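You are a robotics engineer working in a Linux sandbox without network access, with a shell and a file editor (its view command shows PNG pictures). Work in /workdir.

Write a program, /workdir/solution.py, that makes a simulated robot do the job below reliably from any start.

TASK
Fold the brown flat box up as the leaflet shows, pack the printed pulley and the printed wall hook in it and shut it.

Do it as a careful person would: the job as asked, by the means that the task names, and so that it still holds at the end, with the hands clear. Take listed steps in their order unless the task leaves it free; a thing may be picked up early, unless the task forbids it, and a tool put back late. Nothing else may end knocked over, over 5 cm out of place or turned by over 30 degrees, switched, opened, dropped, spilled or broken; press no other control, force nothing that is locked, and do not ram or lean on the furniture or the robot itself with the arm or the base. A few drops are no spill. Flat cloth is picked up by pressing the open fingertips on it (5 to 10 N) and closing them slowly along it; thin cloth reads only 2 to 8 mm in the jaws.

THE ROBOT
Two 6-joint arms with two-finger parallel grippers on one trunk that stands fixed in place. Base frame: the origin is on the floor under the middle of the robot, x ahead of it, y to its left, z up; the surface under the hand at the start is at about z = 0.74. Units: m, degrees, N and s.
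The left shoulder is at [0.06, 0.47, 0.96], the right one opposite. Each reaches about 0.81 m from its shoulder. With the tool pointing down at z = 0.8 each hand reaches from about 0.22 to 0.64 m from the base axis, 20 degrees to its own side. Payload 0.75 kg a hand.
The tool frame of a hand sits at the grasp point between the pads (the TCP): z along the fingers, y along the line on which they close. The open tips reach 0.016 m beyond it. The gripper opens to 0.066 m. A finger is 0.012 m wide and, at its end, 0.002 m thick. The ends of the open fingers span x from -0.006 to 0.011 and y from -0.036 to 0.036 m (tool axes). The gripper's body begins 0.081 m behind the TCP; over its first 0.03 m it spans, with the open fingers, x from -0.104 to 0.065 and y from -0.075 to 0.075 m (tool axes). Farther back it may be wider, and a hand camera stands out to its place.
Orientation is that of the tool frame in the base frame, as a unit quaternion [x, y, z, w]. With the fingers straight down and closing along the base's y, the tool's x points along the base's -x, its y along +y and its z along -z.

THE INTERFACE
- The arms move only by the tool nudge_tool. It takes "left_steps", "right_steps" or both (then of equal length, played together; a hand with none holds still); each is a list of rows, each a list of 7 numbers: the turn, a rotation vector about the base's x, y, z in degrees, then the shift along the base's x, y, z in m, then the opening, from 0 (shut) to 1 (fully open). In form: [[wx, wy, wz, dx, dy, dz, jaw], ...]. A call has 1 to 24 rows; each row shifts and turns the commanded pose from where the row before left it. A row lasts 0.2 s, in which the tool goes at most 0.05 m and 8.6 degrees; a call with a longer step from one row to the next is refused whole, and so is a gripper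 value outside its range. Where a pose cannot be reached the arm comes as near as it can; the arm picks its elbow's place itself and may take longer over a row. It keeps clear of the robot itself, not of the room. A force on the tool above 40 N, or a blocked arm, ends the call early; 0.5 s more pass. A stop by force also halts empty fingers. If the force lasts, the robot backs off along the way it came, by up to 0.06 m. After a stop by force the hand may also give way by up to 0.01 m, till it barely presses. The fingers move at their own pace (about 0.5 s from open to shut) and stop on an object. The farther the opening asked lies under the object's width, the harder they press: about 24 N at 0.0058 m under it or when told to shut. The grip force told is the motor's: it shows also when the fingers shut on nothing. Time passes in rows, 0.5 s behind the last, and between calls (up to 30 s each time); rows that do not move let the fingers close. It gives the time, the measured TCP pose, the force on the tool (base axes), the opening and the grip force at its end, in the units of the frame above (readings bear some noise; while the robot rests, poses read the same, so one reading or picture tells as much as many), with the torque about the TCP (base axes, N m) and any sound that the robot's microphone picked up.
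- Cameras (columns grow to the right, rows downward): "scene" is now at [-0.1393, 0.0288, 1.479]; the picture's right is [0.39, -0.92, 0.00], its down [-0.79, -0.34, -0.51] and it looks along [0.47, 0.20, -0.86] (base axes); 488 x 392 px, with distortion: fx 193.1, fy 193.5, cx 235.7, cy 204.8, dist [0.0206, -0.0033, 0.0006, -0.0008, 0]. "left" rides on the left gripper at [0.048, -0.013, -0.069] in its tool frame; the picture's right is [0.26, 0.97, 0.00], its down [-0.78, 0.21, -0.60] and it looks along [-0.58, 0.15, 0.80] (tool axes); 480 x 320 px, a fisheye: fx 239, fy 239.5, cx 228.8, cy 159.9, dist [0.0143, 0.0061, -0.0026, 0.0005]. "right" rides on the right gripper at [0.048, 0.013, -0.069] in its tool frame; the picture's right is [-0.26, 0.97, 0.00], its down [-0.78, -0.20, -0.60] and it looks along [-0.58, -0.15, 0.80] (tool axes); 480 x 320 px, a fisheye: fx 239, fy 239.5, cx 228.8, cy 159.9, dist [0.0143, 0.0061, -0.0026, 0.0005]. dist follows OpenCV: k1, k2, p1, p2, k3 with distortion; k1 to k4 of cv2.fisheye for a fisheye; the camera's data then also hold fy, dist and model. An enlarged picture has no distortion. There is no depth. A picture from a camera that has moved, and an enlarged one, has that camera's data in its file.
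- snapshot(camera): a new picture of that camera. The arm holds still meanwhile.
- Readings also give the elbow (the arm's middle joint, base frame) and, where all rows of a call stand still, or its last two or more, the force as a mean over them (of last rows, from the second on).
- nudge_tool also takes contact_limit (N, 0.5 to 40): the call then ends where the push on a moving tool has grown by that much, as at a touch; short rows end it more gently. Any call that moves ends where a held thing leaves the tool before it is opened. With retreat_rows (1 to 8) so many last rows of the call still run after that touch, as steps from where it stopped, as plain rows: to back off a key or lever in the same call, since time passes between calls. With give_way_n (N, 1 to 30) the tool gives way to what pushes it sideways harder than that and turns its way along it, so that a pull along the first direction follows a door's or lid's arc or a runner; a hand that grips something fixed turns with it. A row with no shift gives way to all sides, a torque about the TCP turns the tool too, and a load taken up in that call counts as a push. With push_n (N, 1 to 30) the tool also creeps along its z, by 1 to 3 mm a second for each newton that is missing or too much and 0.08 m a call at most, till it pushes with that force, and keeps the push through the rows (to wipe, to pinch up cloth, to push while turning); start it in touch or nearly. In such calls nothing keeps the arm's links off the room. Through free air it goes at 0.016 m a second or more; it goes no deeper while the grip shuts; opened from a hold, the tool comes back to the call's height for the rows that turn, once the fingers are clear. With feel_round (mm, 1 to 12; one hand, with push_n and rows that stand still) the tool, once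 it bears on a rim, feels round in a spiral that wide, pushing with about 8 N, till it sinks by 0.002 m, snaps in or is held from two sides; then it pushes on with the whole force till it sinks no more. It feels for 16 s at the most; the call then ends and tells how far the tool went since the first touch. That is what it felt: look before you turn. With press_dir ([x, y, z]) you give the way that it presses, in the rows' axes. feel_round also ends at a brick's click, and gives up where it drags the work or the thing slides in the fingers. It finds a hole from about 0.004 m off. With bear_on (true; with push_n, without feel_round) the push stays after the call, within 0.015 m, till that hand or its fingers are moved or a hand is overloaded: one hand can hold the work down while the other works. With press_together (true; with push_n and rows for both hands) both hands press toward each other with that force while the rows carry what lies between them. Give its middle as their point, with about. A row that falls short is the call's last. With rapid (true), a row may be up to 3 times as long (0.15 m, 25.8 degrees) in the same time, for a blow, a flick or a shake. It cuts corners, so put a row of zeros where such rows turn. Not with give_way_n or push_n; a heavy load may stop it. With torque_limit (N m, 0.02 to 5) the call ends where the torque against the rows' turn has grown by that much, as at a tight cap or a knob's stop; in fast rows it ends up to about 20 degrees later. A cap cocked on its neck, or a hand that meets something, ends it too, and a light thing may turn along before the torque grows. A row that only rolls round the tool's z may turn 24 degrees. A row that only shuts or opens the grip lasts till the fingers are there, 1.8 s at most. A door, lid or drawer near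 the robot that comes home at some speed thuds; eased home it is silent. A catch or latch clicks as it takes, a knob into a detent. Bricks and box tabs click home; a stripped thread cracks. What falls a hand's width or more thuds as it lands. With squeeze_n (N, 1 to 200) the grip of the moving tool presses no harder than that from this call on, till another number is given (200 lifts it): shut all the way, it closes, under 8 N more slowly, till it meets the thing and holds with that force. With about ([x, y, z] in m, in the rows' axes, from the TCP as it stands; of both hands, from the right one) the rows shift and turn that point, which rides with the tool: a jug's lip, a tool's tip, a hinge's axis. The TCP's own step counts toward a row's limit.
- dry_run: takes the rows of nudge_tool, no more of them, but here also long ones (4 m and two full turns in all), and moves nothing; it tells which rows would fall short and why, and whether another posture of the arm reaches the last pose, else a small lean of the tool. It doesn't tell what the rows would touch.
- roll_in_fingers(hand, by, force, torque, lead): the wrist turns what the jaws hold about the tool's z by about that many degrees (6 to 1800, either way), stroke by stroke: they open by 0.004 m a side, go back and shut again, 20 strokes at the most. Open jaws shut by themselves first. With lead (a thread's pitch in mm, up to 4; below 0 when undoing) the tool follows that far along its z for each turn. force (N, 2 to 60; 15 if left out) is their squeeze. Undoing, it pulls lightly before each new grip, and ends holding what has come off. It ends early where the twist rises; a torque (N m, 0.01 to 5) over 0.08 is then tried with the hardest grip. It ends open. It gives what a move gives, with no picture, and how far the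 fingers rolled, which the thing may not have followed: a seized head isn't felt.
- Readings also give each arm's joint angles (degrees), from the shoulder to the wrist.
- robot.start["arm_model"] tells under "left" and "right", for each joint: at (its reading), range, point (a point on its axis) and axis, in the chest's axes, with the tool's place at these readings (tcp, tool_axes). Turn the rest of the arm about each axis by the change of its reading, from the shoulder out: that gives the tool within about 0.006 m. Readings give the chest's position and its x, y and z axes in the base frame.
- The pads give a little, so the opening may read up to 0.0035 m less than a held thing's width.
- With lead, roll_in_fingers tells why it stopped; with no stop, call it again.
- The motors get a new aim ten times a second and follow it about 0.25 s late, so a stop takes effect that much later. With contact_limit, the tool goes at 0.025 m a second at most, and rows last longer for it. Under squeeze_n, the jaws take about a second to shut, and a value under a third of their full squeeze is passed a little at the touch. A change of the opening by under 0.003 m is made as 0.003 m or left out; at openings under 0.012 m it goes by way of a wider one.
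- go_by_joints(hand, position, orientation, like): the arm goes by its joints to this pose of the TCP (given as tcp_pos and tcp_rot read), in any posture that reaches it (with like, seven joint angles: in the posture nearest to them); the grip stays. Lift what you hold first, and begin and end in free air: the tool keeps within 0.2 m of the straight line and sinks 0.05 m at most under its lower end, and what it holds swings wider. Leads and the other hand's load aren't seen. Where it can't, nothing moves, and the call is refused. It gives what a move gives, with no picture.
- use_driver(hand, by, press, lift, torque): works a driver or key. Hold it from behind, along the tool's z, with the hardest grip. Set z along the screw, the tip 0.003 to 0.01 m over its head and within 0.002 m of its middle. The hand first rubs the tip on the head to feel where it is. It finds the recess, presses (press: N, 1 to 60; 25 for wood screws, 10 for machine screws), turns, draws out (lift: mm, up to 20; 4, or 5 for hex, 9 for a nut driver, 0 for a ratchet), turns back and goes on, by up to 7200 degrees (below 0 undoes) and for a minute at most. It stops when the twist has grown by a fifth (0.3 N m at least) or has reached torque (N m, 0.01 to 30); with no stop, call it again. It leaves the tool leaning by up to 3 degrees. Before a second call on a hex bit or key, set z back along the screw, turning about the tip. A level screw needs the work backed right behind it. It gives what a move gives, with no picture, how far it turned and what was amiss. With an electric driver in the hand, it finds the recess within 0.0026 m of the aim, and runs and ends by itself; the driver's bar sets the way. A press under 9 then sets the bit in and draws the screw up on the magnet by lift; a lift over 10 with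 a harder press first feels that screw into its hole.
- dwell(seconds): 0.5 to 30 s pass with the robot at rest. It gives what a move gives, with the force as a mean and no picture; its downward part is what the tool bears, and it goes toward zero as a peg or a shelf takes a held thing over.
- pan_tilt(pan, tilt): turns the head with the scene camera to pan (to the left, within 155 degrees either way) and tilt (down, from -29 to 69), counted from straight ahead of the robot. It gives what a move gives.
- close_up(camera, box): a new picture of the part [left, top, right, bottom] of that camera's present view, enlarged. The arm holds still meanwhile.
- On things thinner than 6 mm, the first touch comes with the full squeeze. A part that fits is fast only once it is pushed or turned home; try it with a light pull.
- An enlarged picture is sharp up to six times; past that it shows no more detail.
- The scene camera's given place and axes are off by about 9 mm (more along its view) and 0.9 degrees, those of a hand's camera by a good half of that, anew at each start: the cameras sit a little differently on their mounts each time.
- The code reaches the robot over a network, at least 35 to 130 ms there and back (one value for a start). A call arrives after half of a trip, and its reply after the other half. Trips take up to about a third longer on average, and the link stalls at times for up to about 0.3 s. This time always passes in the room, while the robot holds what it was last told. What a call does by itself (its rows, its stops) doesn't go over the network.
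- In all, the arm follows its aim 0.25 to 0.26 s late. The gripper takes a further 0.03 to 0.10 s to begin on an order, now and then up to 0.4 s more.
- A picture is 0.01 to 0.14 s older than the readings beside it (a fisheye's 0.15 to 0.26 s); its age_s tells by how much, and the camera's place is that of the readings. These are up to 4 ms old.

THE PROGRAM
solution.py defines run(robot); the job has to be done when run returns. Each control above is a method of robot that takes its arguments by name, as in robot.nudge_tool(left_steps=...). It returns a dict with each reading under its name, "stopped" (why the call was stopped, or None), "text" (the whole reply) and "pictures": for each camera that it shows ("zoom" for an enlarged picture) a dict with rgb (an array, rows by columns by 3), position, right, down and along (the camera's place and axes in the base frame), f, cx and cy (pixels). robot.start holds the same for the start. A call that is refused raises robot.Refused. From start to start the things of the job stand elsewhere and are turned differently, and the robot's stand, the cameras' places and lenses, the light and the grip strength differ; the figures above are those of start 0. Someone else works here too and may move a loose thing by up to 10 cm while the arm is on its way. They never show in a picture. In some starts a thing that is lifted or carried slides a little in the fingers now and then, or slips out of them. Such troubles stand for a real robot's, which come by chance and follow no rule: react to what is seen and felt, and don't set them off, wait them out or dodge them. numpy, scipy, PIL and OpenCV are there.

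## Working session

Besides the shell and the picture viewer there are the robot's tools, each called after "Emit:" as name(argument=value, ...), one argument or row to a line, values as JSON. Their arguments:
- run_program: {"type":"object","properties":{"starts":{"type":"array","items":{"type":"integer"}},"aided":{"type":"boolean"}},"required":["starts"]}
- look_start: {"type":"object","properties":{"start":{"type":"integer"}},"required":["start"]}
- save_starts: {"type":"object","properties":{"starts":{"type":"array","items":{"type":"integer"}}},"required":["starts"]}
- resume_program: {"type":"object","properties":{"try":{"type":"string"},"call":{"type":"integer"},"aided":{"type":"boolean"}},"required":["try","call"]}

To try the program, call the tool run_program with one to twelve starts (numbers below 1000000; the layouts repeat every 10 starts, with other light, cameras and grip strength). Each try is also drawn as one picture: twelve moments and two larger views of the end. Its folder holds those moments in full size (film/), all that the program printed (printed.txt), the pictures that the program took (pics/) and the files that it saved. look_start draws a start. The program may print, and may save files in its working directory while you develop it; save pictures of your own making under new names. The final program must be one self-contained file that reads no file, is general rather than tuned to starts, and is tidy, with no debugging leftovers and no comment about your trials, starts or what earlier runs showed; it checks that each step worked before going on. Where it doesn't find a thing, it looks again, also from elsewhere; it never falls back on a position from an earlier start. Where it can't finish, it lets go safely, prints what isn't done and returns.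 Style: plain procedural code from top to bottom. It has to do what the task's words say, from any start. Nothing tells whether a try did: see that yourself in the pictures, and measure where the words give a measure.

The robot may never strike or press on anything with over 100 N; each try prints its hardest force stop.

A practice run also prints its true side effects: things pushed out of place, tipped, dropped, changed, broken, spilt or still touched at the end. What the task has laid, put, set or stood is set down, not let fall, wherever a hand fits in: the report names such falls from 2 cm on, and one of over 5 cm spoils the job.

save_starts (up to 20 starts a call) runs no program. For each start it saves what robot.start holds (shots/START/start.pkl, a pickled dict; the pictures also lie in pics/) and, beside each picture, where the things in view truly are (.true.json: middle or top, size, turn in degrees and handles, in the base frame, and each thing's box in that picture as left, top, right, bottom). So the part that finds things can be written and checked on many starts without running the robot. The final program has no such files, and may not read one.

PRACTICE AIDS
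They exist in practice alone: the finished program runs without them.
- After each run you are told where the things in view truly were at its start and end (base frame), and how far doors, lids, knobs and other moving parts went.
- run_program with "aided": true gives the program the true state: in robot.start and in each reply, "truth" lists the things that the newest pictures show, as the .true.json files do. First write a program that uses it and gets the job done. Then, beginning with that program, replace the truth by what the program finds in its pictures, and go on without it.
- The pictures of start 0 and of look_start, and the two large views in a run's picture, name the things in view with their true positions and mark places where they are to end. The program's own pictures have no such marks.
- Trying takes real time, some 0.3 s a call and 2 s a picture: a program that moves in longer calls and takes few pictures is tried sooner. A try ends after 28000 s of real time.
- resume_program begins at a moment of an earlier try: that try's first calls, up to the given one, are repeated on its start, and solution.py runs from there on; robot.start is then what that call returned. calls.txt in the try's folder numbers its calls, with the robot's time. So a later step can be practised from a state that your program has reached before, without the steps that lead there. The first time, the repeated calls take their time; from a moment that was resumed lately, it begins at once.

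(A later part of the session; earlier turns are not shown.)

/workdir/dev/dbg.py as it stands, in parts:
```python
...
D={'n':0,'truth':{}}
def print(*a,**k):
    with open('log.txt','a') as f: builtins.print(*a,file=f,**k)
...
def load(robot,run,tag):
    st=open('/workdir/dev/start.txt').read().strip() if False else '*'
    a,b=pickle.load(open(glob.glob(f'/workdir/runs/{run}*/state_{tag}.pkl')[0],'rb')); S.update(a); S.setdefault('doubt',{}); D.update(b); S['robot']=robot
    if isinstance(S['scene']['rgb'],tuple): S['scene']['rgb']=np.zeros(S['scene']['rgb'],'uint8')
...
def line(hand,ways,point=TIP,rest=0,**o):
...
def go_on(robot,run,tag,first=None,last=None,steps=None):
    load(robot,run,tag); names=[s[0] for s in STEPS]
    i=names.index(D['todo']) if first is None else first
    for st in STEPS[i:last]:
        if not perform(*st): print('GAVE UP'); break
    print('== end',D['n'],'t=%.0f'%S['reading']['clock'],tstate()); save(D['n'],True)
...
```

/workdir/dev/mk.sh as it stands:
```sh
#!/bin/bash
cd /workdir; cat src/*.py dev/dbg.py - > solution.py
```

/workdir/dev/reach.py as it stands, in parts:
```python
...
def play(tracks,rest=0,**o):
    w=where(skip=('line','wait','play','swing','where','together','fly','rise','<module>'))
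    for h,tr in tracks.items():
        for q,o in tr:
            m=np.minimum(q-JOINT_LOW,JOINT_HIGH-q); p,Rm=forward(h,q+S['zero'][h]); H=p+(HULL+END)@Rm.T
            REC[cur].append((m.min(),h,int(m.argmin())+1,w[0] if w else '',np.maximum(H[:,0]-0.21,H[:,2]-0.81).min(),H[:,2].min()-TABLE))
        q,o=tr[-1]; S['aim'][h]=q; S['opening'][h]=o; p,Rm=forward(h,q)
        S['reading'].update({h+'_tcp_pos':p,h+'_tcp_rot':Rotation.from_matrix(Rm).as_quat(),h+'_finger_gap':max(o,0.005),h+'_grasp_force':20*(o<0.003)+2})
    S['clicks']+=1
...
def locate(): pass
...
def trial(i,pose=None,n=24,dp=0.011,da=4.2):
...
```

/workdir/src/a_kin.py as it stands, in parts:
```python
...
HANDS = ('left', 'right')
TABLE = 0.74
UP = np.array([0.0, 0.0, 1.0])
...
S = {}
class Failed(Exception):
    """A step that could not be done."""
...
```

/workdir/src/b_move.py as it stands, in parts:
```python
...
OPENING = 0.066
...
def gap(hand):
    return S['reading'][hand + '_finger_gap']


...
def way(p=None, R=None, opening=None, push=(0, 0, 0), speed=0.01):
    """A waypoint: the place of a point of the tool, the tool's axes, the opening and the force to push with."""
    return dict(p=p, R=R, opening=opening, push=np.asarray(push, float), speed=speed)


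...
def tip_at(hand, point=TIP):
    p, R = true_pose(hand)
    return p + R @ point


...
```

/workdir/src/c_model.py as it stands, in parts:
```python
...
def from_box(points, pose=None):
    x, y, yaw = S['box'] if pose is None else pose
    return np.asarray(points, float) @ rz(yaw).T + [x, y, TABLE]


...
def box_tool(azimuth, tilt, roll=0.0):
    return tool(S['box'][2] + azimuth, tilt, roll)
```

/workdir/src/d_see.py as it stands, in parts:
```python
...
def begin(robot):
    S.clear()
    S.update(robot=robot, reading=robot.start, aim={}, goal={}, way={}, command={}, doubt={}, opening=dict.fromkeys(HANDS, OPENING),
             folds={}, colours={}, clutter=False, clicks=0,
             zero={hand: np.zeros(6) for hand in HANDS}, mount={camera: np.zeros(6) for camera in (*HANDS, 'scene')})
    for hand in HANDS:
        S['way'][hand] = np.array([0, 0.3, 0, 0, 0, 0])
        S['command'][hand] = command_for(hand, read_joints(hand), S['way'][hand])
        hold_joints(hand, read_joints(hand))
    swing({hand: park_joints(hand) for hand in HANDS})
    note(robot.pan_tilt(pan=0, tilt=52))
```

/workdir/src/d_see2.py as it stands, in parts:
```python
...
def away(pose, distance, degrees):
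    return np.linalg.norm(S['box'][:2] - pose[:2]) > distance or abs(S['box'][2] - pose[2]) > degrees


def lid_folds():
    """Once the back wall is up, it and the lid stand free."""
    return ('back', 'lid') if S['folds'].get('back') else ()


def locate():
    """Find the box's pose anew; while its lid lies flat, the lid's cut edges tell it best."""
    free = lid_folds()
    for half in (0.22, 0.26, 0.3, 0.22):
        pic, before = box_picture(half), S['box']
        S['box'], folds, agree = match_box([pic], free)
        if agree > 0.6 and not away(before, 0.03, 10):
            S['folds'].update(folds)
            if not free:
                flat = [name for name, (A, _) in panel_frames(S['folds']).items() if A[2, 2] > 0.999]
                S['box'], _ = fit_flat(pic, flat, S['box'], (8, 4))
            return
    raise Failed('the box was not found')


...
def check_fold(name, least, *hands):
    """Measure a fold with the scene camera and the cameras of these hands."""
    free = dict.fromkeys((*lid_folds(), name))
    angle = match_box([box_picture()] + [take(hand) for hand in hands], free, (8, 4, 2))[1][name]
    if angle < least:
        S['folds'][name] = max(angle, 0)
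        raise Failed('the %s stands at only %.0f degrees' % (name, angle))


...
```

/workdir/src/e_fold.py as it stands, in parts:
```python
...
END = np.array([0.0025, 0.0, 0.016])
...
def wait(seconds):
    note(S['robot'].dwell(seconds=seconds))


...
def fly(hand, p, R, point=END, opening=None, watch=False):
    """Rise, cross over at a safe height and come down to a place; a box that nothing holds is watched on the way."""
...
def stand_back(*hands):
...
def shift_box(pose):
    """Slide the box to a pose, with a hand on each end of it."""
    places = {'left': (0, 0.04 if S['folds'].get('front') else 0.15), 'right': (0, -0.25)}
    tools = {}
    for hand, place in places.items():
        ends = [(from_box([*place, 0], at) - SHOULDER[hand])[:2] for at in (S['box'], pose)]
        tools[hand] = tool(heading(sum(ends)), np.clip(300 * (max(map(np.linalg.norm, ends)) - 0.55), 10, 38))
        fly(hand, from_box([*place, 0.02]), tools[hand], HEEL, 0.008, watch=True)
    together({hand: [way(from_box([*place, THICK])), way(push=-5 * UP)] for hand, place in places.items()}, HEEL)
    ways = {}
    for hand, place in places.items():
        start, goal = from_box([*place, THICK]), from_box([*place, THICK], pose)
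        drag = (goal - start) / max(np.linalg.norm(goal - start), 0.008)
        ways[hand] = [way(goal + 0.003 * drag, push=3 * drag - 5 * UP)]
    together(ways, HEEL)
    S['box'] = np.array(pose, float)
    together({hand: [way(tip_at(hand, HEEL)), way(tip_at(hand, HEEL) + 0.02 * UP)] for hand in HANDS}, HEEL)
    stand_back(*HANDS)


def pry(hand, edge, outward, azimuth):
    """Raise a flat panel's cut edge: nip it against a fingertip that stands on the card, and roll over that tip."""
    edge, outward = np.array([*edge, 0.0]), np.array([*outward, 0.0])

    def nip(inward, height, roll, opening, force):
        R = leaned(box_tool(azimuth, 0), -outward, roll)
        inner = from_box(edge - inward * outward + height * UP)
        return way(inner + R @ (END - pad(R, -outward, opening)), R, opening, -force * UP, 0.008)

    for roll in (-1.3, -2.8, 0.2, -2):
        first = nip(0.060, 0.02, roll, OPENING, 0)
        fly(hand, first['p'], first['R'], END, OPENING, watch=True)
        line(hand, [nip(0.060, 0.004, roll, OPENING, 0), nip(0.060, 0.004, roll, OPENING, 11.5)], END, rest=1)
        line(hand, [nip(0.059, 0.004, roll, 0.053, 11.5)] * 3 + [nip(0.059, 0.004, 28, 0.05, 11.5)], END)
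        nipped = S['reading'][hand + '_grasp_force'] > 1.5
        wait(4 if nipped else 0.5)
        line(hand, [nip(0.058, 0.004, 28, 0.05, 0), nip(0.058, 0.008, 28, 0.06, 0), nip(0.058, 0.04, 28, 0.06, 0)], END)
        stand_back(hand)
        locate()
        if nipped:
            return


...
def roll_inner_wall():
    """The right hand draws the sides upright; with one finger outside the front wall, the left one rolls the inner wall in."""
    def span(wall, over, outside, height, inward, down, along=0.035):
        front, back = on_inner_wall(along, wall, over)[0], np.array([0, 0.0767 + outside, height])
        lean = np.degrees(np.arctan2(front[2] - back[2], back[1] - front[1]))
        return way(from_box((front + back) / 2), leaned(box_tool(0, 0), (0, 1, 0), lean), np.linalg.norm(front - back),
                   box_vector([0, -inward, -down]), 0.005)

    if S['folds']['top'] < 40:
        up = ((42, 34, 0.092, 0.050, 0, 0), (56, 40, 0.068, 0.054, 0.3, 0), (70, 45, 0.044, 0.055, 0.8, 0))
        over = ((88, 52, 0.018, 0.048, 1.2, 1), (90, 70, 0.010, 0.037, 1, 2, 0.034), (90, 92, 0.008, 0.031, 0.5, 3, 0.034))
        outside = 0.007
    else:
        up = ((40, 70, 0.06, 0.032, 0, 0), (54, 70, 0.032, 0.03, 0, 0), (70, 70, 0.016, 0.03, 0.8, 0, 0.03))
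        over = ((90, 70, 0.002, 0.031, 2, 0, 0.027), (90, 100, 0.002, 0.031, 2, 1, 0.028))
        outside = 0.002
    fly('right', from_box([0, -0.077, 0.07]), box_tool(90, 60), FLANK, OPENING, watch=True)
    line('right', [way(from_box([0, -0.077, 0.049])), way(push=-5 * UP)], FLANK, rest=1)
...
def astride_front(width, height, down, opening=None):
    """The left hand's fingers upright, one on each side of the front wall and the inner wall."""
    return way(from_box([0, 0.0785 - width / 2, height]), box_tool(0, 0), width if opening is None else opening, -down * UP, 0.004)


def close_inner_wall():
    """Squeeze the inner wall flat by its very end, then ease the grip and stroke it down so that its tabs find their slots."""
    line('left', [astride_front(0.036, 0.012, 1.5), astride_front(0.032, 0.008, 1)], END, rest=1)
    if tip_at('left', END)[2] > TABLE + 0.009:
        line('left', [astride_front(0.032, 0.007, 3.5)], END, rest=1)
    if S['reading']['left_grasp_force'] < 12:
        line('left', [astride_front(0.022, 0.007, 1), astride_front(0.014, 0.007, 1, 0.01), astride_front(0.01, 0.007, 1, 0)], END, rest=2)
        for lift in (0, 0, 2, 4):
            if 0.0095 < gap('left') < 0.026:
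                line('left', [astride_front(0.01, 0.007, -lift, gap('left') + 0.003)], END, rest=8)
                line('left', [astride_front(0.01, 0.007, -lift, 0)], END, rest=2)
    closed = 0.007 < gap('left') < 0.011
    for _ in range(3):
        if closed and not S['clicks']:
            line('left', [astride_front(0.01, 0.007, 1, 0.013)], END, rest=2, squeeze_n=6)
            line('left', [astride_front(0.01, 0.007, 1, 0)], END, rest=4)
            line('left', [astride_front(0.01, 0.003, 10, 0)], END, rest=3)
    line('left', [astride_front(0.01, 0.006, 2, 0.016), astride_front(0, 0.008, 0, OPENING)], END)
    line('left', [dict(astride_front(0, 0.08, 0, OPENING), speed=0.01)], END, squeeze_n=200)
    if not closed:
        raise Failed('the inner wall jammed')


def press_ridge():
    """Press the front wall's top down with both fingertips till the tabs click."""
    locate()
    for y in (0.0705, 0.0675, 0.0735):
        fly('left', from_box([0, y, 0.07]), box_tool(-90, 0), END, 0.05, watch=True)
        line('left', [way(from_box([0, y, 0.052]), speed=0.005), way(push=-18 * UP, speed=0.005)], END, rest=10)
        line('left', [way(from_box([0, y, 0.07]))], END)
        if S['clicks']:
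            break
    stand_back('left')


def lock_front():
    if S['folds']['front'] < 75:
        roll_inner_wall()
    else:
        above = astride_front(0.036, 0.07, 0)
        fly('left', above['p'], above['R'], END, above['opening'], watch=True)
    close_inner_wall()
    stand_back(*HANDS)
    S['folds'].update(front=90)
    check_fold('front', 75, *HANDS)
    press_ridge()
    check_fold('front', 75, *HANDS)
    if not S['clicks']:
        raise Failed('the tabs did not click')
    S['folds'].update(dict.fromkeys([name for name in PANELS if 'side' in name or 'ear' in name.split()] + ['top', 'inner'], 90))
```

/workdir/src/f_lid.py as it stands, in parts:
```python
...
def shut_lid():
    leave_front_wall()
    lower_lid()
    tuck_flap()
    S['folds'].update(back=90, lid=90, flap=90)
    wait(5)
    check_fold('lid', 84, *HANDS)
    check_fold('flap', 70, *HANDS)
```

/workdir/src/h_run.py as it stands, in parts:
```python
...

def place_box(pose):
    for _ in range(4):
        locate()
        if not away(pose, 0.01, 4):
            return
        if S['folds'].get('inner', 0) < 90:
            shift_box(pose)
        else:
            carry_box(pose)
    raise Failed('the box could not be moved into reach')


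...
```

```bash
cd /workdir && awk '/lock the front wall/{f=1} /fold the back wall/{f=0} f' runs/088_start0/log.txt | cut -c1-190; echo ------; awk '/lock the front wall/{f=1} /fold the back wall/{f=0} f' runs/088_start1/log.txt | head -60| cut -c1-190
```

```text
== 270 lock the front wall t=499 box [0 6 1] 1/0 sN=77 sF=77 fN=78 fF=78 bN=88 bF=87 F=53 T=19 I=16
271   match 1 [0.9 -5.7 -0.6] {} 0.92
271 located [0.424 0.079 -0.184] None box [2 6 1] 0/0 sN=77 sF=77 fN=78 fF=78 bN=88 bF=87 F=53 T=19 I=16 t=499
273   match 1 [0.9 -5.3 -0.6] {} 0.92
275   match 1 [0.9 -5.3 -0.6] {} 0.92
276 roll_inner_wall:17 r [0 -75 47] e [0 2 -2] F [3 5 12] g64.6/0 box [2 6 1] 0/0 sN=79 F=52
277 bear_on_back_ears:2 r [0 -73 42] e [0 2 -1] F [-12 -8 19] g52.6/0 box [2 6 1] 0/0 sN=86 sF=84 fN=84 fF=82 bN=90 bF=90 F=50
280 roll_inner_wall:21 l [1 100 69] e [1 1 -1] F [-11 6 4] g51.8/0 box [2 6 1] 0/0 fN=88 fF=87 F=75
281 bear_on_back_ears:2 r [-0 -72 38] e [-0 3 -2] F [-7 -5 17] g43.9/0 box [2 6 1] 0/0 sN=91 sF=90
282 roll_inner_wall:24 l [1 62 38] e [1 2 -3] F [-12 8 6] g52.0/0 box [2 6 1] 0/0 fN=90 fF=90 F=90 T=68 I=32
283 bear_on_back_ears:2 r [2 -71 45] e [2 4 1] F [14 11 -11] g49.9/0 box [2 6 1] 0/0 sN=88 bN=88 bF=88
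284 roll_inner_wall:30 l [-0 61 30] e [-0 2 -3] F [-10 9 6] g49.1/1 box [2 10 1] 0/0 T=82 I=30
285 roll_inner_wall:30 l [-0 62 25] e [-0 2 -5] F [-11 10 5] g43.6/2 box [1 12 1] 0/0 F=89 T=91
   ! 286 ['stopped in row 2 (left hand): the held thing left the tool; the commanded pose is now the measured one']
287 roll_inner_wall:30 l [-1 64 23] e [-1 2 -5] F [-8 8 3] g39.8/2 box [2 13 1] 1/0 sN=90 F=90 T=97 I=32
288 roll_inner_wall:31 l [-1 64 22] e [-1 0 -0] F [-12 12 6] g36.0/1 box [1 11 1] 1/0 I=37
289 close_inner_wall:2 l [1 63 7] e [1 0 -1] F [-2 1 6] g31.1/3 box [3 7 2] 1/0 I=54
290 close_inner_wall:6 l [1 74 7] e [1 0 -0] F [13 -12 -6] g8.5/20 box [2 7 2] 0/0 T=73 I=107
291 close_inner_wall:14 l [1 75 6] e [1 1 -1] F [11 -11 -6] g12.4/0 box [2 8 2] 0/0 T=77 I=102
292 close_inner_wall:15 l [1 75 7] e [1 1 -0] F [7 -7 0] g8.6/10 box [2 8 2] 0/0 T=78
   ! 293 ['heard: click, click']
293 close_inner_wall:16 l [1 75 3] e [1 2 -0] F [8 -7 23] g8.8/10 box [2 9 1] 0/0 T=80 I=100
294 close_inner_wall:17 l [1 79 7] e [1 1 -1] F [14 -13 -7] g66.1/0 box [2 9 2] 0/0
295 close_inner_wall:18 l [1 79 79] e [1 1 -1] F [-3 1 -9] g66.1/0 box [2 9 2] 0/0
296 rise:2 l [1 79 110] e [1 1 0] F [-0 1 -7] g66.1/0 box [2 9 2] 0/0
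297 rise:2 r [-2 -33 110] e [-2 0 -0] F [13 12 -8] g49.9/0 box [2 9 2] 0/0
301   match 3 [-2.1 -5.3 -0.2] {'front': 94} 0.75
302   match 1 [-2.1 -7.3 -0.2] {} 0.74
302 located [0.424 0.073 -0.103] None box [2 6 2] 0/0 sN=89 sF=89 fN=90 fF=90 bN=87 bF=87 F=90 T=80 I=99 t=550
304   match 1 [-2.4 -7.2 -0.1] {} 0.78
306   match 1 [-2.4 -5.2 -0.1] {} 0.79
   ! 307 ['stopped in row 14 (left hand): the force on the tool passed its limit at 42 N (the readings are from after the stop); the commanded pose is now the measured one']
Trying to lock the front wall: a move ended early: stopped in row 14 (left hand): the force on the tool passed its limit at 42 N (the readings are from after the stop); the commanded pose is
309 back_off:6 l [2 70 52] e [0 1 0] F [-0 1 -1] g65.9/0 box [2 5 2] 0/0 T=90 I=89
310 back_off:7 l [3 67 107] e [1 0 1] F [-2 2 -9] g65.9/0 box [2 5 2] 0/0
311 rise:2 l [3 67 110] e [2 0 0] F [-1 2 -9] g65.9/0 box [2 5 2] 0/0
313   match 1 [-2.4 -6.2 -0.1] {} 0.76
313 located [0.424 0.072 -0.189] None box [2 6 2] 0/0 sN=89 sF=89 fN=90 fF=90 bN=87 bF=87 F=89 T=90 I=89 t=564
315   match 1 [-0.9 -6.1 -0.2] {} 0.78
317   match 1 [-0.9 -6.1 -0.2] {} 0.81
319   match 1 [-0.9 -6.1 -0.2] {} 0.80
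321   match 1 [-0.9 -6.1 -0.2] {} 0.78
322 shift_box:8 l [-2 38 3] e [-2 -2 -0] F [-4 3 13] r [-3 -250 2] e [-3 -0 -1] F [-4 -5 14] box [2 7 1] 0/0
323 shift_box:14 l [-5 55 3] e [0 -1 0] F [11 -15 3] r [-4 -233 3] e [0 1 -0] F [-10 -12 10] box [-0 24 2] 1/0
324 shift_box:16 l [-1 42 21] e [0 -1 -2] F [2 0 -8] r [1 -247 22] e [1 -0 -1] F [-1 -2 -9] box [4 11 2] 1/0
325 rise:2 l [2 38 110] e [-2 -0 -0] F [-2 1 -8] g7.0/0 box [4 11 2] 1/0
326 rise:2 r [6 -243 109] e [2 -0 -1] F [-0 -2 -8] g7.2/0 box [4 11 2] 1/0
328   match 1 [-2.0 -6.0 -0.8] {} 0.76
328 located [0.421 0.090 0.423] None box [3 6 2] 1/0 sN=89 sF=89 fN=90 fF=90 bN=87 bF=87 F=89 T=90 I=89 t=581
330   match 1 [-0.8 -6.2 -1.0] {} 0.77
332   match 1 [-0.8 -6.2 -1.0] {} 0.79
333 close_inner_wall:2 l [-1 63 6] e [-1 0 -2] F [4 -4 4] g32.9/0 box [3 6 2] 1/0
334 close_inner_wall:6 l [-1 73 4] e [-1 -0 -3] F [13 -12 -0] g8.5/17 box [3 7 2] 1/0
335 close_inner_wall:17 l [1 77 5] e [1 -1 -3] F [11 -10 -8] g65.9/0 box [3 8 2] 1/0
336 close_inner_wall:18 l [1 79 80] e [1 0 -0] F [-2 1 -8] g65.9/0 box [3 8 2] 1/0
337 rise:2 l [2 79 111] e [2 1 1] F [-1 1 -8] g65.9/0 box [3 8 2] 1/0
341   match 3 [-2.8 -6.2 -0.6] {'front': 94} 0.72
342   match 1 [-0.8 -6.7 -0.6] {} 0.75
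342 located [0.422 0.091 0.679] None box [3 7 2] 0/0 sN=89 sF=89 fN=90 fF=90 bN=87 bF=87 F=89 T=89 I=90 t=600
344   match 1 [-1.5 -6.8 -0.3] {} 0.77
346   match 1 [-1.5 -6.8 -0.3] {} 0.78
347 press_ridge:5 l [1 70 51] e [1 -0 -1] F [4 -1 32] g49.9/0 box [3 7 2] 0/0
348 press_ridge:6 l [1 71 68] e [1 1 -2] F [-0 1 -7] g49.9/0 box [1 9 2] 0/0
349 rise:2 l [0 72 109] e [0 1 -1] F [-2 1 -8] g49.9/0 box [1 9 2] 0/0
353   match 3 [-2.5 -6.8 -0.3] {'front': 92} 0.73
------
== 285 lock the front wall t=512 box [-9 4 1] 1/0 sN=77 sF=77 fN=78 fF=78 bN=87 bF=88 F=54 T=21 I=15
286   match 1 [9.6 -4.5 -0.7] {} 0.93
286 located [0.423 0.081 -0.229] None box [-7 5 1] 0/0 sN=77 sF=77 fN=78 fF=78 bN=87 bF=88 F=54 T=21 I=15 t=512
288   match 1 [9.8 -4.3 -0.6] {} 0.92
290   match 1 [9.8 -5.3 -0.6] {} 0.92
291 roll_inner_wall:17 r [0 -76 48] e [0 1 -1] F [-1 -2 13] g65.0/0 box [-7 5 1] 0/0 sN=78 sF=78 F=52
292 bear_on_back_ears:2 r [1 -73 44] e [1 2 1] F [-9 -10 20] g55.6/0 box [-7 5 1] 0/0 sN=84 sF=82 fN=82 fF=81 bN=91 bF=91 F=50
295 roll_inner_wall:21 l [1 100 70] e [1 0 -0] F [-11 7 4] g51.9/0 box [-7 5 1] 0/0 fN=87 fF=87 F=75
296 bear_on_back_ears:2 r [0 -73 39] e [0 2 -1] F [-8 -8 16] g44.9/0 box [-7 5 1] 0/0 sN=90 sF=89 fN=89 fF=88
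297 roll_inner_wall:24 l [1 62 37] e [1 2 -4] F [-8 9 7] g52.0/0 box [-7 5 1] 0/0 F=90 T=71 I=30
298 bear_on_back_ears:2 r [1 -72 43] e [1 3 -1] F [4 5 -9] g50.2/0 box [-7 5 1] 0/0 bN=88 bF=88
299 roll_inner_wall:30 l [0 60 30] e [0 1 -3] F [-10 9 5] g49.0/0 box [-7 9 1] 0/0 T=84
300 roll_inner_wall:30 l [0 62 26] e [0 2 -4] F [-11 10 6] g44.3/1 box [-8 12 1] 1/0 T=91
301 roll_inner_wall:30 l [-0 63 24] e [-0 2 -4] F [-12 12 6] g39.8/2 box [-8 11 1] 1/0 fF=90 T=97
   ! 302 ['stopped in row 2 (left hand): the held thing left the tool; the commanded pose is now the measured one']
303 roll_inner_wall:31 l [0 64 20] e [0 0 -2] F [-6 5 5] g35.7/2 box [-8 10 1] 1/0 I=39
304 close_inner_wall:2 l [2 63 10] e [2 1 2] F [1 -1 8] g30.9/2 box [-7 6 1] 1/0 I=53
305 close_inner_wall:4 l [-0 66 3] e [-0 3 -4] F [-7 6 6] g30.9/2 box [-8 9 1] 1/0
306 close_inner_wall:6 l [-0 75 4] e [-0 2 -3] F [13 -12 -8] g8.2/29 box [-8 8 3] 1/0 T=71 I=109
307 close_inner_wall:14 l [-0 75 4] e [-0 2 -3] F [2 -2 -1] g14.0/4 box [-8 10 1] 1/0 I=102
308 close_inner_wall:15 l [-0 75 4] e [-0 2 -3] F [2 -1 1] g14.0/5 box [-8 10 1] 1/0
309 close_inner_wall:16 l [-0 76 3] e [-0 2 0] F [-4 4 22] g14.2/4 box [-8 10 1] 1/0
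310 close_inner_wall:14 l [0 75 5] e [0 2 -2] F [-1 1 -7] g14.0/4 box [-7 10 3] 0/1
311 close_inner_wall:15 l [1 75 6] e [1 1 -1] F [-0 2 -7] g14.0/4 box [-7 10 4] 0/1
312 close_inner_wall:16 l [1 76 3] e [1 2 0] F [-1 1 23] g14.0/4 box [-7 10 1] 1/0
313 close_inner_wall:14 l [0 76 5] e [0 2 -2] F [-1 1 -8] g14.0/4 box [-7 11 3] 1/1
314 close_inner_wall:15 l [1 75 6] e [1 1 -1] F [1 -1 -8] g14.0/4 box [-7 10 4] 1/1
315 close_inner_wall:16 l [1 76 3] e [1 2 0] F [0 1 24] g14.0/4 box [-7 10 1] 1/0
316 close_inner_wall:17 l [1 79 9] e [1 1 1] F [14 -11 -6] g66.0/0 box [-8 8 2] 1/0 sN=82 sF=82 fN=82 fF=82 F=55 T=53 I=56
317 close_inner_wall:18 l [1 79 80] e [1 0 0] F [-2 1 -9] g66.0/0 box [-8 8 2] 1/0
318 rise:2 l [1 79 111] e [1 0 1] F [-2 1 -8] g66.0/0 box [-8 8 2] 1/0
319 rise:2 r [-0 -33 111] e [-0 1 1] F [14 11 -9] g50.2/0 box [-8 8 2] 1/0
323   match 3 [7.8 -4.3 -1.2] {'front': 60} 0.89
Trying to lock the front wall: the front stands at only 60 degrees.
326   match 1 [8.8 -4.3 -1.2] {} 0.90
326 located [0.422 0.075 -0.138] None box [-7 5 2] 1/0 sN=82 sF=82 fN=82 fF=82 bN=87 bF=87 F=55 T=53 I=56 t=579
328   match 1 [10.3 -4.0 -1.5] {} 0.90
330   match 1 [8.3 -4.0 -1.1] {} 0.81
332   match 1 [8.3 -4.0 -1.1] {} 0.80
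334   match 1 [8.3 -3.0 -1.1] {} 0.76
335 shift_box:8 l [-1 41 3] e [-1 1 -0] F [-9 9 16] r [1 -249 3] e [1 1 -0] F [6 4 18] box [-7 8 1] 1/0 sN=81 fN=74 fF=73 F=33 T=55 I=60
336 shift_box:14 l [-4 55 3] e [-1 2 -0] F [10 -13 1] r [0 -238 3] e [3 -1 -0] F [-9 -15 14] box [-8 19 1] 1/0 sF=80 F=31
337 shift_box:16 l [-4 45 20] e [-3 0 -3] F [3 -3 -8] r [4 -247 20] e [1 1 -2] F [1 0 -9] box [-7 12 2] 1/0 F=40 T=53 I=56
338 rise:2 l [1 39 108] e [-2 -2 -2] F [-1 -0 -7] g7.5/0 box [-7 12 2] 1/0
339 rise:2 r [7 -245 108] e [0 -1 -2] F [-1 -2 -8] g7.0/0 box [-7 12 2] 1/0
341   match 1 [10.5 -3.5 -1.0] {} 0.78
341 located [0.421 0.091 0.449] None box [-8 6 2] 1/0 sN=80 sF=79 fN=74 fF=74 bN=87 bF=87 F=40 T=53 I=56 t=596
343   match 1 [8.6 -3.8 -0.6] {} 0.75
345   match 1 [10.6 -1.8 -1.0] {} 0.75
346 roll_inner_wall:17 r [-0 -76 47] e [-0 1 -2] F [4 2 10] g65.3/0 box [-8 6 1] 1/0
347 bear_on_back_ears:2 r [0 -72 43] e [0 3 0] F [-10 -9 19] g56.7/0 box [-8 6 1] 1/0 sN=86 sF=84 fN=81 fF=78 bN=92 bF=93
350 roll_inner_wall:21 l [0 81 51] e [0 1 0] F [-1 4 -8] g50.1/0 box [-8 6 1] 1/0 fN=86 fF=84 F=60
351 bear_on_back_ears:2 r [-0 -72 38] e [-0 3 -2] F [-5 -5 15] g45.2/0 box [-8 6 2] 1/0 sN=92 sF=90 fN=89 fF=88
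352 roll_inner_wall:24 l [0 60 37] e [0 -0 -1] F [-12 10 4] g38.9/2 box [-8 5 1] 1/0 fF=89 F=87 T=56
353 bear_on_back_ears:2 r [-0 -71 43] e [-0 4 -1] F [3 4 -9] g51.1/0 box [-8 2 1] 1/0 sN=86 sF=86 bN=88 bF=88 F=83 T=58 I=58
354 roll_inner_wall:30 l [-1 60 29] e [-1 1 -4] F [-11 9 5] g47.8/0 box [-8 4 1] 1/0 T=56 I=68
355 roll_inner_wall:30 l [-2 61 26] e [-2 1 -5] F [-11 9 4] g44.9/0 box [-8 8 2] 1/0 sN=88 sF=88 T=58 I=71
356 roll_inner_wall:30 l [-2 64 23] e [-2 3 -5] F [-10 10 4] g40.0/1 box [-8 10 1] 2/0 F=85 T=62 I=74
357 roll_inner_wall:31 l [-1 65 18] e [-1 1 -4] F [-11 11 3] g35.1/1 box [-8 9 1] 2/0 F=87 T=67 I=77
358 close_inner_wall:2 l [-1 64 3] e [-1 1 -5] F [3 -5 4] g30.2/2 box [-8 6 2] 1/0 I=84
```

```bash
cd /workdir && for s in 0 1 3 4 5 6 7 9; do echo "## $s"; grep -E "pry:1[23]|pry:1[45]|^== .*(side|front wall up)" runs/088_start$s/log.txt | grep -v "pry:16" | cut -c1-125 | head -22; done | head -150
```

```text
## 0
== 40 fold the near side up t=66 box [-2 7 1] 1/0
61 pry:12 r [-102 -58 2] e [-0 -3 -2] F [-3 -8 27] g65.7/0 box [1 7 1] 1/0
62 pry:13 r [-94 -57 14] e [-2 -2 -2] F [-11 -20 26] g47.5/0 box [3 9 1] 1/0 sN=4
72 pry:12 r [-104 -56 2] e [-2 -1 -1] F [3 5 30] g65.7/0 box [0 8 1] 1/0
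73 pry:13 r [-98 -54 16] e [-6 1 0] F [-13 -17 26] g54.0/8 box [-2 9 1] 0/0 sN=41
== 96 fold the far side up t=161 box [3 7 1] 1/0 sN=79
117 pry:12 r [99 -55 1] e [-3 0 -2] F [10 8 27] g66.1/0 box [2 7 1] 1/0
118 pry:13 r [92 -57 15] e [0 -2 -1] F [6 12 13] g49.9/0 box [-0 8 1] 0/0
128 pry:12 r [102 -55 1] e [-0 0 -2] F [-11 -12 22] g65.9/0 box [1 6 1] 1/0
129 pry:13 r [93 -58 14] e [1 -3 -1] F [9 14 10] g48.2/0 box [-2 6 1] -0/0 sF=7
139 pry:12 r [101 -55 2] e [-1 0 -2] F [14 17 24] g65.3/0 box [0 6 1] 1/0
140 pry:13 r [93 -57 15] e [1 -2 -0] F [9 13 11] g53.3/4 box [-1 6 1] 0/0 sF=40
== 239 fold the front wall up t=436 box [2 7 1] 1/0 sN=80 sF=80 fN=74 fF=76 bN=88 bF=87
245 pry:12 l [0 152 2] e [0 1 -1] F [2 1 24] g65.3/0 box [1 7 1] 1/0
246 pry:13 l [-0 145 16] e [-0 4 1] F [-14 17 28] g54.7/10 box [0 8 1] 1/0 T=15 I=22
## 1
== 40 fold the near side up t=65 box [-10 4 1] 1/0
76 pry:12 r [-102 -55 2] e [-0 -0 -1] F [1 -0 25] g65.7/0 box [-7 5 1] 1/0
77 pry:13 r [-96 -55 15] e [-4 0 -1] F [-13 -16 25] g49.8/0 box [-5 5 1] 1/0
87 pry:12 r [-103 -55 2] e [-1 -0 -0] F [4 7 28] g65.7/0 box [-7 5 1] 1/0
88 pry:13 r [-99 -54 16] e [-7 1 0] F [-16 -19 26] g53.4/9 box [-10 6 1] 1/0 sN=37
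== 111 fold the far side up t=176 box [-6 4 2] 2/0 sN=80
132 pry:12 r [101 -55 2] e [-1 -0 -1] F [3 2 26] g66.0/1 box [-7 4 1] 1/0
133 pry:13 r [94 -57 15] e [2 -2 -1] F [10 13 11] g49.7/0 box [-9 4 1] 1/0 sF=3
143 pry:12 r [101 -54 1] e [-1 1 -1] F [7 9 27] g64.9/0 box [-8 4 1] 1/0
144 pry:13 r [95 -56 15] e [3 -1 -1] F [11 12 12] g49.0/0 box [-9 4 1] 0/0 sF=5
154 pry:12 r [102 -54 3] e [0 1 -1] F [1 0 25] g65.7/0 box [-8 4 1] 1/0
155 pry:13 r [95 -56 16] e [3 -1 -0] F [10 14 12] g52.6/3 box [-8 4 1] -0/0 sF=37
== 254 fold the front wall up t=448 box [-7 5 1] 1/0 sN=80 sF=79 fN=75 fF=76 bN=88 bF=88
260 pry:12 l [-0 152 3] e [-0 1 -1] F [-3 3 25] g65.7/0 box [-8 5 1] 1/0
261 pry:13 l [0 147 17] e [0 6 1] F [-15 17 28] g53.8/10 box [-8 7 1] 1/0 T=14 I=21
## 3
== 40 fold the near side up t=64 box [-4 -6 1] -0/0
61 pry:12 r [-102 -56 2] e [0 -1 -2] F [0 -0 26] g65.9/0 box [-4 -5 1] -0/0
62 pry:13 r [-93 -55 14] e [-1 -0 -2] F [-11 -12 22] g47.7/0 box [-5 -6 1] -0/0 sN=3
72 pry:12 r [-103 -55 1] e [-1 0 -1] F [6 10 27] g65.5/0 box [-5 -6 1] -0/0
73 pry:13 r [-98 -54 16] e [-6 1 0] F [-14 -13 24] g54.1/8 box [-7 -6 1] -0/0 sN=40
== 96 fold the far side up t=154 box [-3 -6 1] -0/0 sN=80
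117 pry:12 r [103 -55 2] e [1 -0 -1] F [-4 -5 23] g65.7/0 box [-4 -6 1] -1/0
118 pry:13 r [94 -57 15] e [2 -2 -1] F [9 11 12] g49.8/0 box [-6 -6 1] -1/0 sF=5
128 pry:12 r [100 -59 2] e [-2 -4 -1] F [-20 -21 26] g64.4/0 box [-6 -6 1] 0/0
129 pry:13 r [98 -59 16] e [5 -4 -0] F [13 11 11] g51.7/4 box [-3 -5 1] -1/0 sF=40
== 213 fold the front wall up t=387 box [-3 -5 1] -1/0 sN=81 sF=77 fN=74 fF=75 bN=83 bF=88
219 pry:12 l [0 152 1] e [0 1 -2] F [-6 5 21] g65.7/0 box [-4 -5 1] -1/0
220 pry:13 l [-0 145 16] e [-0 4 0] F [-12 16 26] g54.7/9 box [-4 -2 2] 0/0 T=15 I=21
## 4
== 40 fold the near side up t=65 box [4 -1 1] 0/0
76 pry:12 r [-102 -55 1] e [0 -0 -2] F [-1 -2 26] g65.7/0 box [4 -1 1] 0/0
77 pry:13 r [-95 -54 15] e [-3 1 -1] F [-12 -15 24] g49.0/0 box [5 -0 1] 0/0
87 pry:12 r [-102 -56 1] e [0 -1 -1] F [1 -2 25] g65.5/0 box [4 -1 1] 0/0
88 pry:13 r [-97 -54 16] e [-5 1 0] F [-13 -20 27] g54.7/9 box [2 -1 1] 0/0 sN=38
== 111 fold the far side up t=173 box [6 -2 2] 0/0 sN=80
132 pry:12 r [102 -56 2] e [0 -1 -1] F [-9 -13 24] g65.7/0 box [4 -1 1] -0/0
133 pry:13 r [95 -57 15] e [3 -2 -1] F [12 14 10] g48.4/0 box [-1 -0 1] -0/0
143 pry:12 r [101 -56 2] e [-1 -1 -0] F [7 9 26] g65.0/0 box [5 -1 1] 1/0
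144 pry:13 r [97 -58 16] e [5 -3 0] F [10 12 11] g53.1/6 box [4 -1 1] -0/0 sF=35
== 228 fold the front wall up t=409 box [4 -3 1] -0/0 sN=80 sF=80 fN=72 fF=76 bN=83 bF=87
234 pry:12 l [-1 152 1] e [-1 1 -2] F [-4 2 24] g65.7/0 box [3 -2 1] 0/0
235 pry:13 l [-1 146 15] e [-1 4 -1] F [-17 16 27] g54.9/12 box [3 -0 2] 0/0 T=14 I=23
## 5
== 40 fold the near side up t=64 box [2 -2 1] -0/0
61 pry:12 r [-102 -55 3] e [-0 0 -0] F [-3 -7 25] g65.8/0 box [2 -2 1] 1/0
62 pry:13 r [-94 -54 16] e [-2 1 -0] F [-12 -17 26] g47.8/0 box [1 -2 1] 1/0 sN=4
72 pry:12 r [-102 -55 3] e [-0 0 0] F [2 2 28] g65.8/0 box [1 -2 1] 1/0
73 pry:13 r [-98 -53 17] e [-6 2 1] F [-16 -20 27] g52.3/7 box [-1 -2 1] 1/0 sN=40
== 96 fold the far side up t=153 box [4 -3 1] 2/0 sN=80
117 pry:12 r [102 -54 4] e [-0 1 0] F [2 1 26] g65.5/0 box [1 -2 1] 1/0
118 pry:13 r [95 -55 17] e [3 -0 2] F [12 14 12] g53.4/6 box [0 -3 1] -0/0 sF=36
== 202 fold the front wall up t=370 box [1 -2 1] -0/0 sN=80 sF=79 fN=72 fF=76 bN=87 bF=87
208 pry:12 l [-1 153 0] e [-1 2 -3] F [-1 1 24] g65.7/0 box [0 -3 1] -0/0
209 pry:13 l [-1 146 14] e [-1 5 -1] F [-17 15 26] g54.2/8 box [0 -2 2] -0/0 T=15 I=22
## 6
== 40 fold the near side up t=64 box [2 2 1] 0/0
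61 pry:12 r [-102 -54 2] e [-0 1 -1] F [2 6 28] g65.7/0 box [3 3 1] 1/0
62 pry:13 r [-94 -54 15] e [-2 1 -0] F [-13 -17 25] g47.4/0 box [4 3 1] 1/0 sN=4
72 pry:12 r [-103 -54 2] e [-1 1 0] F [2 2 27] g65.1/0 box [3 3 2] 1/0
73 pry:13 r [-99 -53 17] e [-7 2 1] F [-18 -20 27] g52.4/4 box [-0 3 1] 1/0 sN=40
== 96 fold the far side up t=155 box [4 2 1] 0/0 sN=80
117 pry:12 r [102 -54 2] e [-0 1 -1] F [-3 -5 25] g65.7/0 box [3 1 1] 1/0
118 pry:13 r [93 -56 16] e [1 -1 -0] F [9 12 12] g49.0/0 box [1 2 1] -0/0 sF=4
128 pry:12 r [102 -54 2] e [0 1 -0] F [11 14 26] g65.4/0 box [1 2 1] 0/0
129 pry:13 r [96 -56 16] e [3 -1 1] F [12 15 11] g52.1/4 box [1 2 1] -1/0 sF=39
== 213 fold the front wall up t=386 box [4 3 1] 0/0 sN=80 sF=80 fN=74 fF=76 bN=87 bF=87
219 pry:12 l [-1 152 0] e [-1 1 -3] F [5 -4 23] g65.7/0 box [2 2 1] 1/0
220 pry:13 l [-1 144 13] e [-1 3 -3] F [-12 13 22] g47.4/0 box [3 -1 1] 1/0
230 pry:12 l [-2 152 -0] e [-2 1 -3] F [6 -3 27] g65.7/0 box [2 2 2] 1/0
231 pry:13 l [-0 146 14] e [-0 5 -2] F [-14 15 24] g51.8/4 box [4 1 2] 1/0 T=16 I=19
## 7
== 40 fold the near side up t=63 box [-3 1 2] 0/0
76 pry:12 r [-102 -57 2] e [0 -2 -1] F [-5 -15 26] g65.9/0 box [-2 1 1] 0/0
77 pry:13 r [-96 -55 17] e [-4 -0 1] F [-13 -16 27] g53.5/10 box [-1 2 1] 0/0 sN=36
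== 100 fold the far side up t=153 box [0 -0 1] 0/0 sN=79
121 pry:12 r [101 -56 2] e [-1 -1 -1] F [-6 -8 26] g66.0/0 box [-2 2 1] 1/0
122 pry:13 r [93 -57 16] e [1 -2 -0] F [9 13 10] g49.2/0 box [-4 2 1] -0/0 sF=6
132 pry:12 r [100 -55 3] e [-2 -0 0] F [-7 -8 27] g65.1/0 box [-3 1 1] 1/0
133 pry:13 r [97 -57 16] e [5 -2 0] F [12 13 10] g51.0/2 box [-2 2 1] -0/0 sF=40
== 217 fold the front wall up t=384 box [-1 1 2] -0/0 sN=79 sF=79 fN=73 fF=76 bN=87 bF=88
223 pry:12 l [1 152 3] e [1 1 -1] F [2 1 24] g65.7/0 box [-2 2 1] 0/0
224 pry:13 l [1 145 17] e [1 4 1] F [-15 18 28] g55.1/12 box [-2 4 2] 0/0 T=14 I=23
## 9
== 40 fold the near side up t=66 box [-5 1 1] 0/0
76 pry:12 r [-102 -56 1] e [0 -1 -2] F [-2 -5 24] g65.4/0 box [-5 -0 1] -0/0
77 pry:13 r [-93 -55 14] e [-1 -0 -2] F [-12 -15 23] g47.4/0 box [-5 -0 1] -0/0 sN=4
87 pry:12 r [-104 -57 1] e [-2 -2 -1] F [-7 -13 26] g65.7/0 box [-5 -1 1] -0/0
99 pry:12 r [-102 -55 1] e [0 -0 -2] F [-4 -9 23] g65.4/0 box [-5 -0 1] -0/0
100 pry:13 r [-96 -54 15] e [-4 1 -0] F [-14 -16 25] g53.7/10 box [-6 -1 1] -0/0 sN=40
== 123 fold the far side up t=192 box [-3 -1 1] -0/0 sN=78
144 pry:12 r [102 -56 1] e [0 -1 -3] F [-2 -2 26] g66.0/0 box [-5 -1 1] -0/0
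145 pry:13 r [94 -58 14] e [2 -3 -1] F [7 8 12] g48.9/0 box [-10 -1 1] -1/0
155 pry:12 r [101 -56 1] e [-1 -1 -2] F [3 3 26] g65.1/0 box [-5 -1 2] -0/0
156 pry:13 r [95 -57 14] e [3 -2 -2] F [5 2 9] g48.0/0 box [-10 -1 1] -0/0 sF=7
166 pry:12 r [100 -55 2] e [-2 0 -2] F [-7 -8 23] g65.7/0 box [-6 -1 1] -0/0
167 pry:13 r [95 -56 15] e [3 -1 -1] F [10 13 10] g52.5/5 box [-7 -1 1] -1/0 sF=40
== 266 fold the front wall up t=464 box [-4 -1 1] -1/0 sN=78 sF=80 fN=74 fF=76 bN=83 bF=87
287 pry:12 l [1 152 2] e [1 1 -1] F [-6 6 25] g65.7/0 box [-5 0 2] -0/0
288 pry:13 l [1 146 16] e [1 5 0] F [-13 17 26] g54.3/10 box [-5 1 2] -0/0 T=15 I=22
```

```bash
cd /workdir && cp -r src src_088 && python3 - <<'EOF'
import re
def sub(f,a,b,n=1):
    s=open(f).read(); assert s.count(a)>=1,(f,a); open(f,'w').write(s.replace(a,b) if n==0 else s.replace(a,b,n))
e='src/e_fold.py'
sub(e,"for roll in (-1.3, -2.8, 0.2, -2):","for roll in (-2.6, -1.3, -3.4, 0.2):")
sub(e,"""    places = {'left': (0, 0.04 if S['folds'].get('front') else 0.15), 'right': (0, -0.25)}""",
"""    places = {'left': (0.01, -0.02) if S['folds'].get('front') else (0, 0.15), 'right': (0, -0.25)}""")
sub(e,"""        up = ((42, 34, 0.092, 0.050, 0, 0), (56,""","""        up = ((28, 30, 0.112, 0.038, 0, 0), (42, 34, 0.092, 0.050, 0, 0), (56,""")
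s=open(e).read()
i=s.index("def close_inner_wall"); j=s.index("def lock_front")
s=s[:i]+'''def close_inner_wall():
    """Squeeze the inner wall flat by its very end, then ease the grip and stroke it down so that its tabs find their slots."""
    line('left', [astride_front(0.036, 0.012, 1.5), astride_front(0.032, 0.008, 1)], END, rest=1)
    for down in (2, 3, 4):
        if tip_at('left', END)[2] > TABLE + 0.0105:
            line('left', [astride_front(0.032, 0.007, down)], END, rest=1)
    if S['reading']['left_grasp_force'] < 12:
        line('left', [astride_front(0.022, 0.007, 1), astride_front(0.014, 0.007, 1, 0.01)], END, squeeze_n=20)
        for lift, force in ((0, 20), (0, 200), (0, 200), (2, 200), (4, 200), (0, 200)):
            line('left', [astride_front(0.01, 0.007, 1 - lift, 0)], END, rest=4, squeeze_n=force)
            if gap('left') < 0.0105:
                line('left', [astride_front(0.01, 0.007, 1, 0)], END, rest=5, squeeze_n=6)
                line('left', [astride_front(0.01, 0.003, 10, 0)], END, rest=3)
            if S['clicks'] or not 0.007 < gap('left') < 0.026:
                break
            line('left', [astride_front(0.01, 0.007, 1 - lift, gap('left') + 0.003)], END, rest=6)
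    closed = S['clicks'] or 0.007 < gap('left') < 0.015
    line('left', [astride_front(0.01, 0.006, 2, 0.016), astride_front(0, 0.008, 0, OPENING)], END)
    line('left', [dict(astride_front(0, 0.08, 0, OPENING), speed=0.01)], END, squeeze_n=200)
    if not closed:
        raise Failed('the inner wall jammed')


def press_ridge():
    """Press the front wall's top down with both fingertips till the tabs click."""
    locate()
    for y in (0.0705, 0.0675, 0.0735):
        fly('left', from_box([0, y, 0.07]), box_tool(-90, 0), END, 0.05, watch=True)
        with contextlib.suppress(Failed):
            line('left', [way(from_box([0, y, 0.052]), speed=0.005), way(push=-15 * UP, speed=0.005)], END, rest=10)
        line('left', [way(from_box([0, y, 0.07]))], END)
        if S['clicks']:
            break
    stand_back('left')


'''+s[j:]
open(e,'w').write(s)
d='src/d_see2.py'
sub(d,'''def lid_folds():
    """Once the back wall is up, it and the lid stand free."""
    return ('back', 'lid') if S['folds'].get('back') else ()
''','''def loose_folds():
    """The folds that stand free: the back wall and the lid once they are up, and a front wall that is half up."""
    if S['folds'].get('back'):
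        return 'back', 'lid'
    return ('front',) if 0 < S['folds'].get('front', 0) < 75 else ()
''')
sub(d,"    free = lid_folds()\n","    free = loose_folds()\n")
sub(d,"            if not free:\n","            if 'lid' not in free:\n")
sub(d,"(*lid_folds(), name)","(*loose_folds(), name)")
h='src/h_run.py'
sub(h,'''def place_box(pose):
    for _ in range(4):
        locate()
        if not away(pose, 0.01, 4):
            return
''','''def place_box(pose):
    """Bring the box to a pose, unless it has only crept a little since it was put there."""
    for _ in range(4):
        locate()
        if not away(pose, *((0.02, 6) if S['placed'] == pose else (0.01, 4))):
            S['placed'] = pose
            return
        S['placed'] = None
''')
sub('src/d_see.py',"clutter=False, clicks=0,","clutter=False, clicks=0, placed=None,")
sub('dev/reach.py',"max(o,0.005)","max(o,0.008)")
sub('dev/dbg.py',"S.setdefault('doubt',{});","S.setdefault('doubt',{}); S.setdefault('placed',None);")
EOF
cat > /tmp/r.py <<'EOF'
import sys; sys.argv=sys.argv[:1]
exec(open('/workdir/dev/reach.py').read())
for i in (2,4,5,9):
    print(trial(i,dp=0.02,da=6))
EOF
python3 /tmp/r.py; tail -42 runs/088_start9/log.txt | cut -c1-170 | head -30
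```

```text
2 back ears in bad 0/24 body 39 ('fold_ear', 16) low 13 | r j6 fold_ear:22 3; r j6 fold_ear:18 3; l j2 hold:4 4; l j2 let_go:3 4
4 front wall up bad 0/24 body 96 ('let_go', 3) low 3 | r j2 hold:4 2; r j2 let_go:3 2; r j2 hold:3 6; r j2 stand_back:3 9
5 front wall bad 0/24 body 100 ('press_ridge', 6) low 3 | r j2 bear_on_back_ears:2 10; r j2 roll_inner_wall:17 12; r j2 stand_back:3 15; r j2 roll_inner_wall:16 15
9 flap in bad 0/24 body 78 ('take_front_wall', 6) low 85 | l j2 take_front_wall:6 13; l j2 take_front_wall:4 14; l j2 pinch:2 14; l j3 take_front_wall:3 17
Trying to shut the lid: the flap stands at only 66 degrees.
547   match 1 [6.5 -4.0 0.4] {'back': 105, 'lid': 82} 0.86
547 located [0.415 0.053 4.400] None box [-6 4 1] -0/0 sN=90 sF=90 fN=90 fF=90 bN=89 bF=89 F=90 T=91 I=90 B=88 L=94 wN=93 wF=94 P=84 t=1031
549   match 1 [6.5 -4.0 0.4] {} 0.86
551   match 1 [7.5 -4.0 -0.4] {} 0.89
552 take_front_wall:4 l [6 66 44] e [6 -7 24] F [-3 5 29] g38.1/0 box [-2 -1 1] -0/0 L=95
553 pinch:2 l [7 63 44] e [7 -11 24] F [-3 2 29] g24.3/23 box [-1 -2 1] -0/0 B=90 L=92 P=86
Trying to shut the lid: the front wall is not between the fingers.
555 back_off:6 l [9 64 45] e [9 -10 24] F [-2 2 27] g43.2/0 box [1 -8 1] -0/0 B=88 L=95 P=83
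556 back_off:7 l [8 65 98] e [0 0 -3] F [-1 1 -9] g43.8/0 box [-1 -6 1] -0/0
557 rise:2 l [9 66 208] e [1 1 -2] F [-1 -1 -8] g43.8/0 box [-1 -6 1] -0/0
559   match 1 [6.5 -4.0 0.0] {'back': 106, 'lid': 82} 0.84
559 located [0.421 0.043 4.000] None box [-6 4 1] 0/0 sN=90 sF=90 fN=90 fF=90 bN=89 bF=89 F=90 T=90 I=90 B=88 L=95 wN=93 wF=94 P=83 t=1064
561   match 1 [6.5 -4.0 0.0] {} 0.84
563   match 1 [6.5 -4.0 -0.8] {} 0.86
564 take_front_wall:4 l [5 66 44] e [5 -7 24] F [-5 7 29] g38.1/0 box [-3 -1 1] 0/0
565 pinch:2 l [6 62 44] e [6 -11 24] F [-7 7 27] g25.5/24 box [-3 -2 1] 0/0 B=90 L=92 P=86
Trying to shut the lid: the front wall is not between the fingers.
567 back_off:6 l [7 64 45] e [7 -10 24] F [-8 10 24] g45.0/0 box [-0 -8 1] 0/0 B=88 L=95 P=83
568 back_off:7 l [6 66 98] e [-0 1 -2] F [-0 2 -8] g45.6/0 box [-2 -6 1] 0/0
569 rise:2 l [7 64 211] e [1 -0 1] F [-3 4 -7] g45.6/0 box [-2 -6 1] 0/0
571   match 1 [6.0 -3.5 0.2] {'back': 107, 'lid': 82} 0.83
571 located [0.426 0.033 4.200] None box [-6 4 1] -0/0 sN=90 sF=90 fN=90 fF=90 bN=89 bF=89 F=90 T=90 I=91 B=88 L=95 wN=93 wF=94 P=83 t=1097
573   match 1 [6.0 -3.5 0.2] {} 0.83
575   match 1 [6.0 -3.5 0.2] {} 0.83
576 lower_lid:10 l [1 76 51] e [1 1 -0] F [-0 0 17] g66.0/0 box [-6 4 1] -0/0
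580 lower_lid:14 r [-2 -74 67] e [-2 2 -3] F [-12 -9 6] g59.7/0 box [-6 4 1] -0/0
581 lower_lid:16 r [-2 -58 46] e [-2 -0 -8] F [-12 -11 5] g59.7/0 box [-6 4 1] -0/0
582 lower_lid:17 l [1 129 60] e [1 -1 -0] F [10 -6 -10] g66.0/0 box [-6 4 1] -0/0
583 rise:2 l [2 129 212] e [2 2 2] F [-2 -0 -8] g66.0/0 box [-6 4 1] -0/0
```

```bash
cd /workdir && python3 - <<'EOF'
def sub(f,a,b,n=1):
    s=open(f).read(); assert s.count(a)>=1,(f,a); open(f,'w').write(s.replace(a,b) if n==0 else s.replace(a,b,n))
d='src/d_see2.py'
sub(d,'''    """The folds that stand free: the back wall and the lid once they are up, and a front wall that is half up."""
    if S['folds'].get('back'):
        return 'back', 'lid'
''','''    """The folds that stand free: the back wall and the open lid once they are up, and a front wall that is half up."""
    if S['folds'].get('back') and S['folds'].get('lid', 0) < 80:
        return 'back', 'lid'
''')
sub(d,"            if 'lid' not in free:\n","            if not S['folds'].get('back'):\n")
sub('src/f_lid.py','''    S['folds'].update(back=90, lid=90, flap=90)
    wait(5)
    check_fold('lid', 84, *HANDS)
    check_fold('flap', 70, *HANDS)
''','''    wait(5)
    S['folds'].update(back=90, lid=90, flap=90)
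    check_fold('lid', 80, *HANDS)
''')
EOF
dev/mk.sh <<'EOF'
def run(robot):
    D['ang']='T I'
    go_on(robot,'088_start1',285,5,6)
EOF
```

```text
(no output)
```

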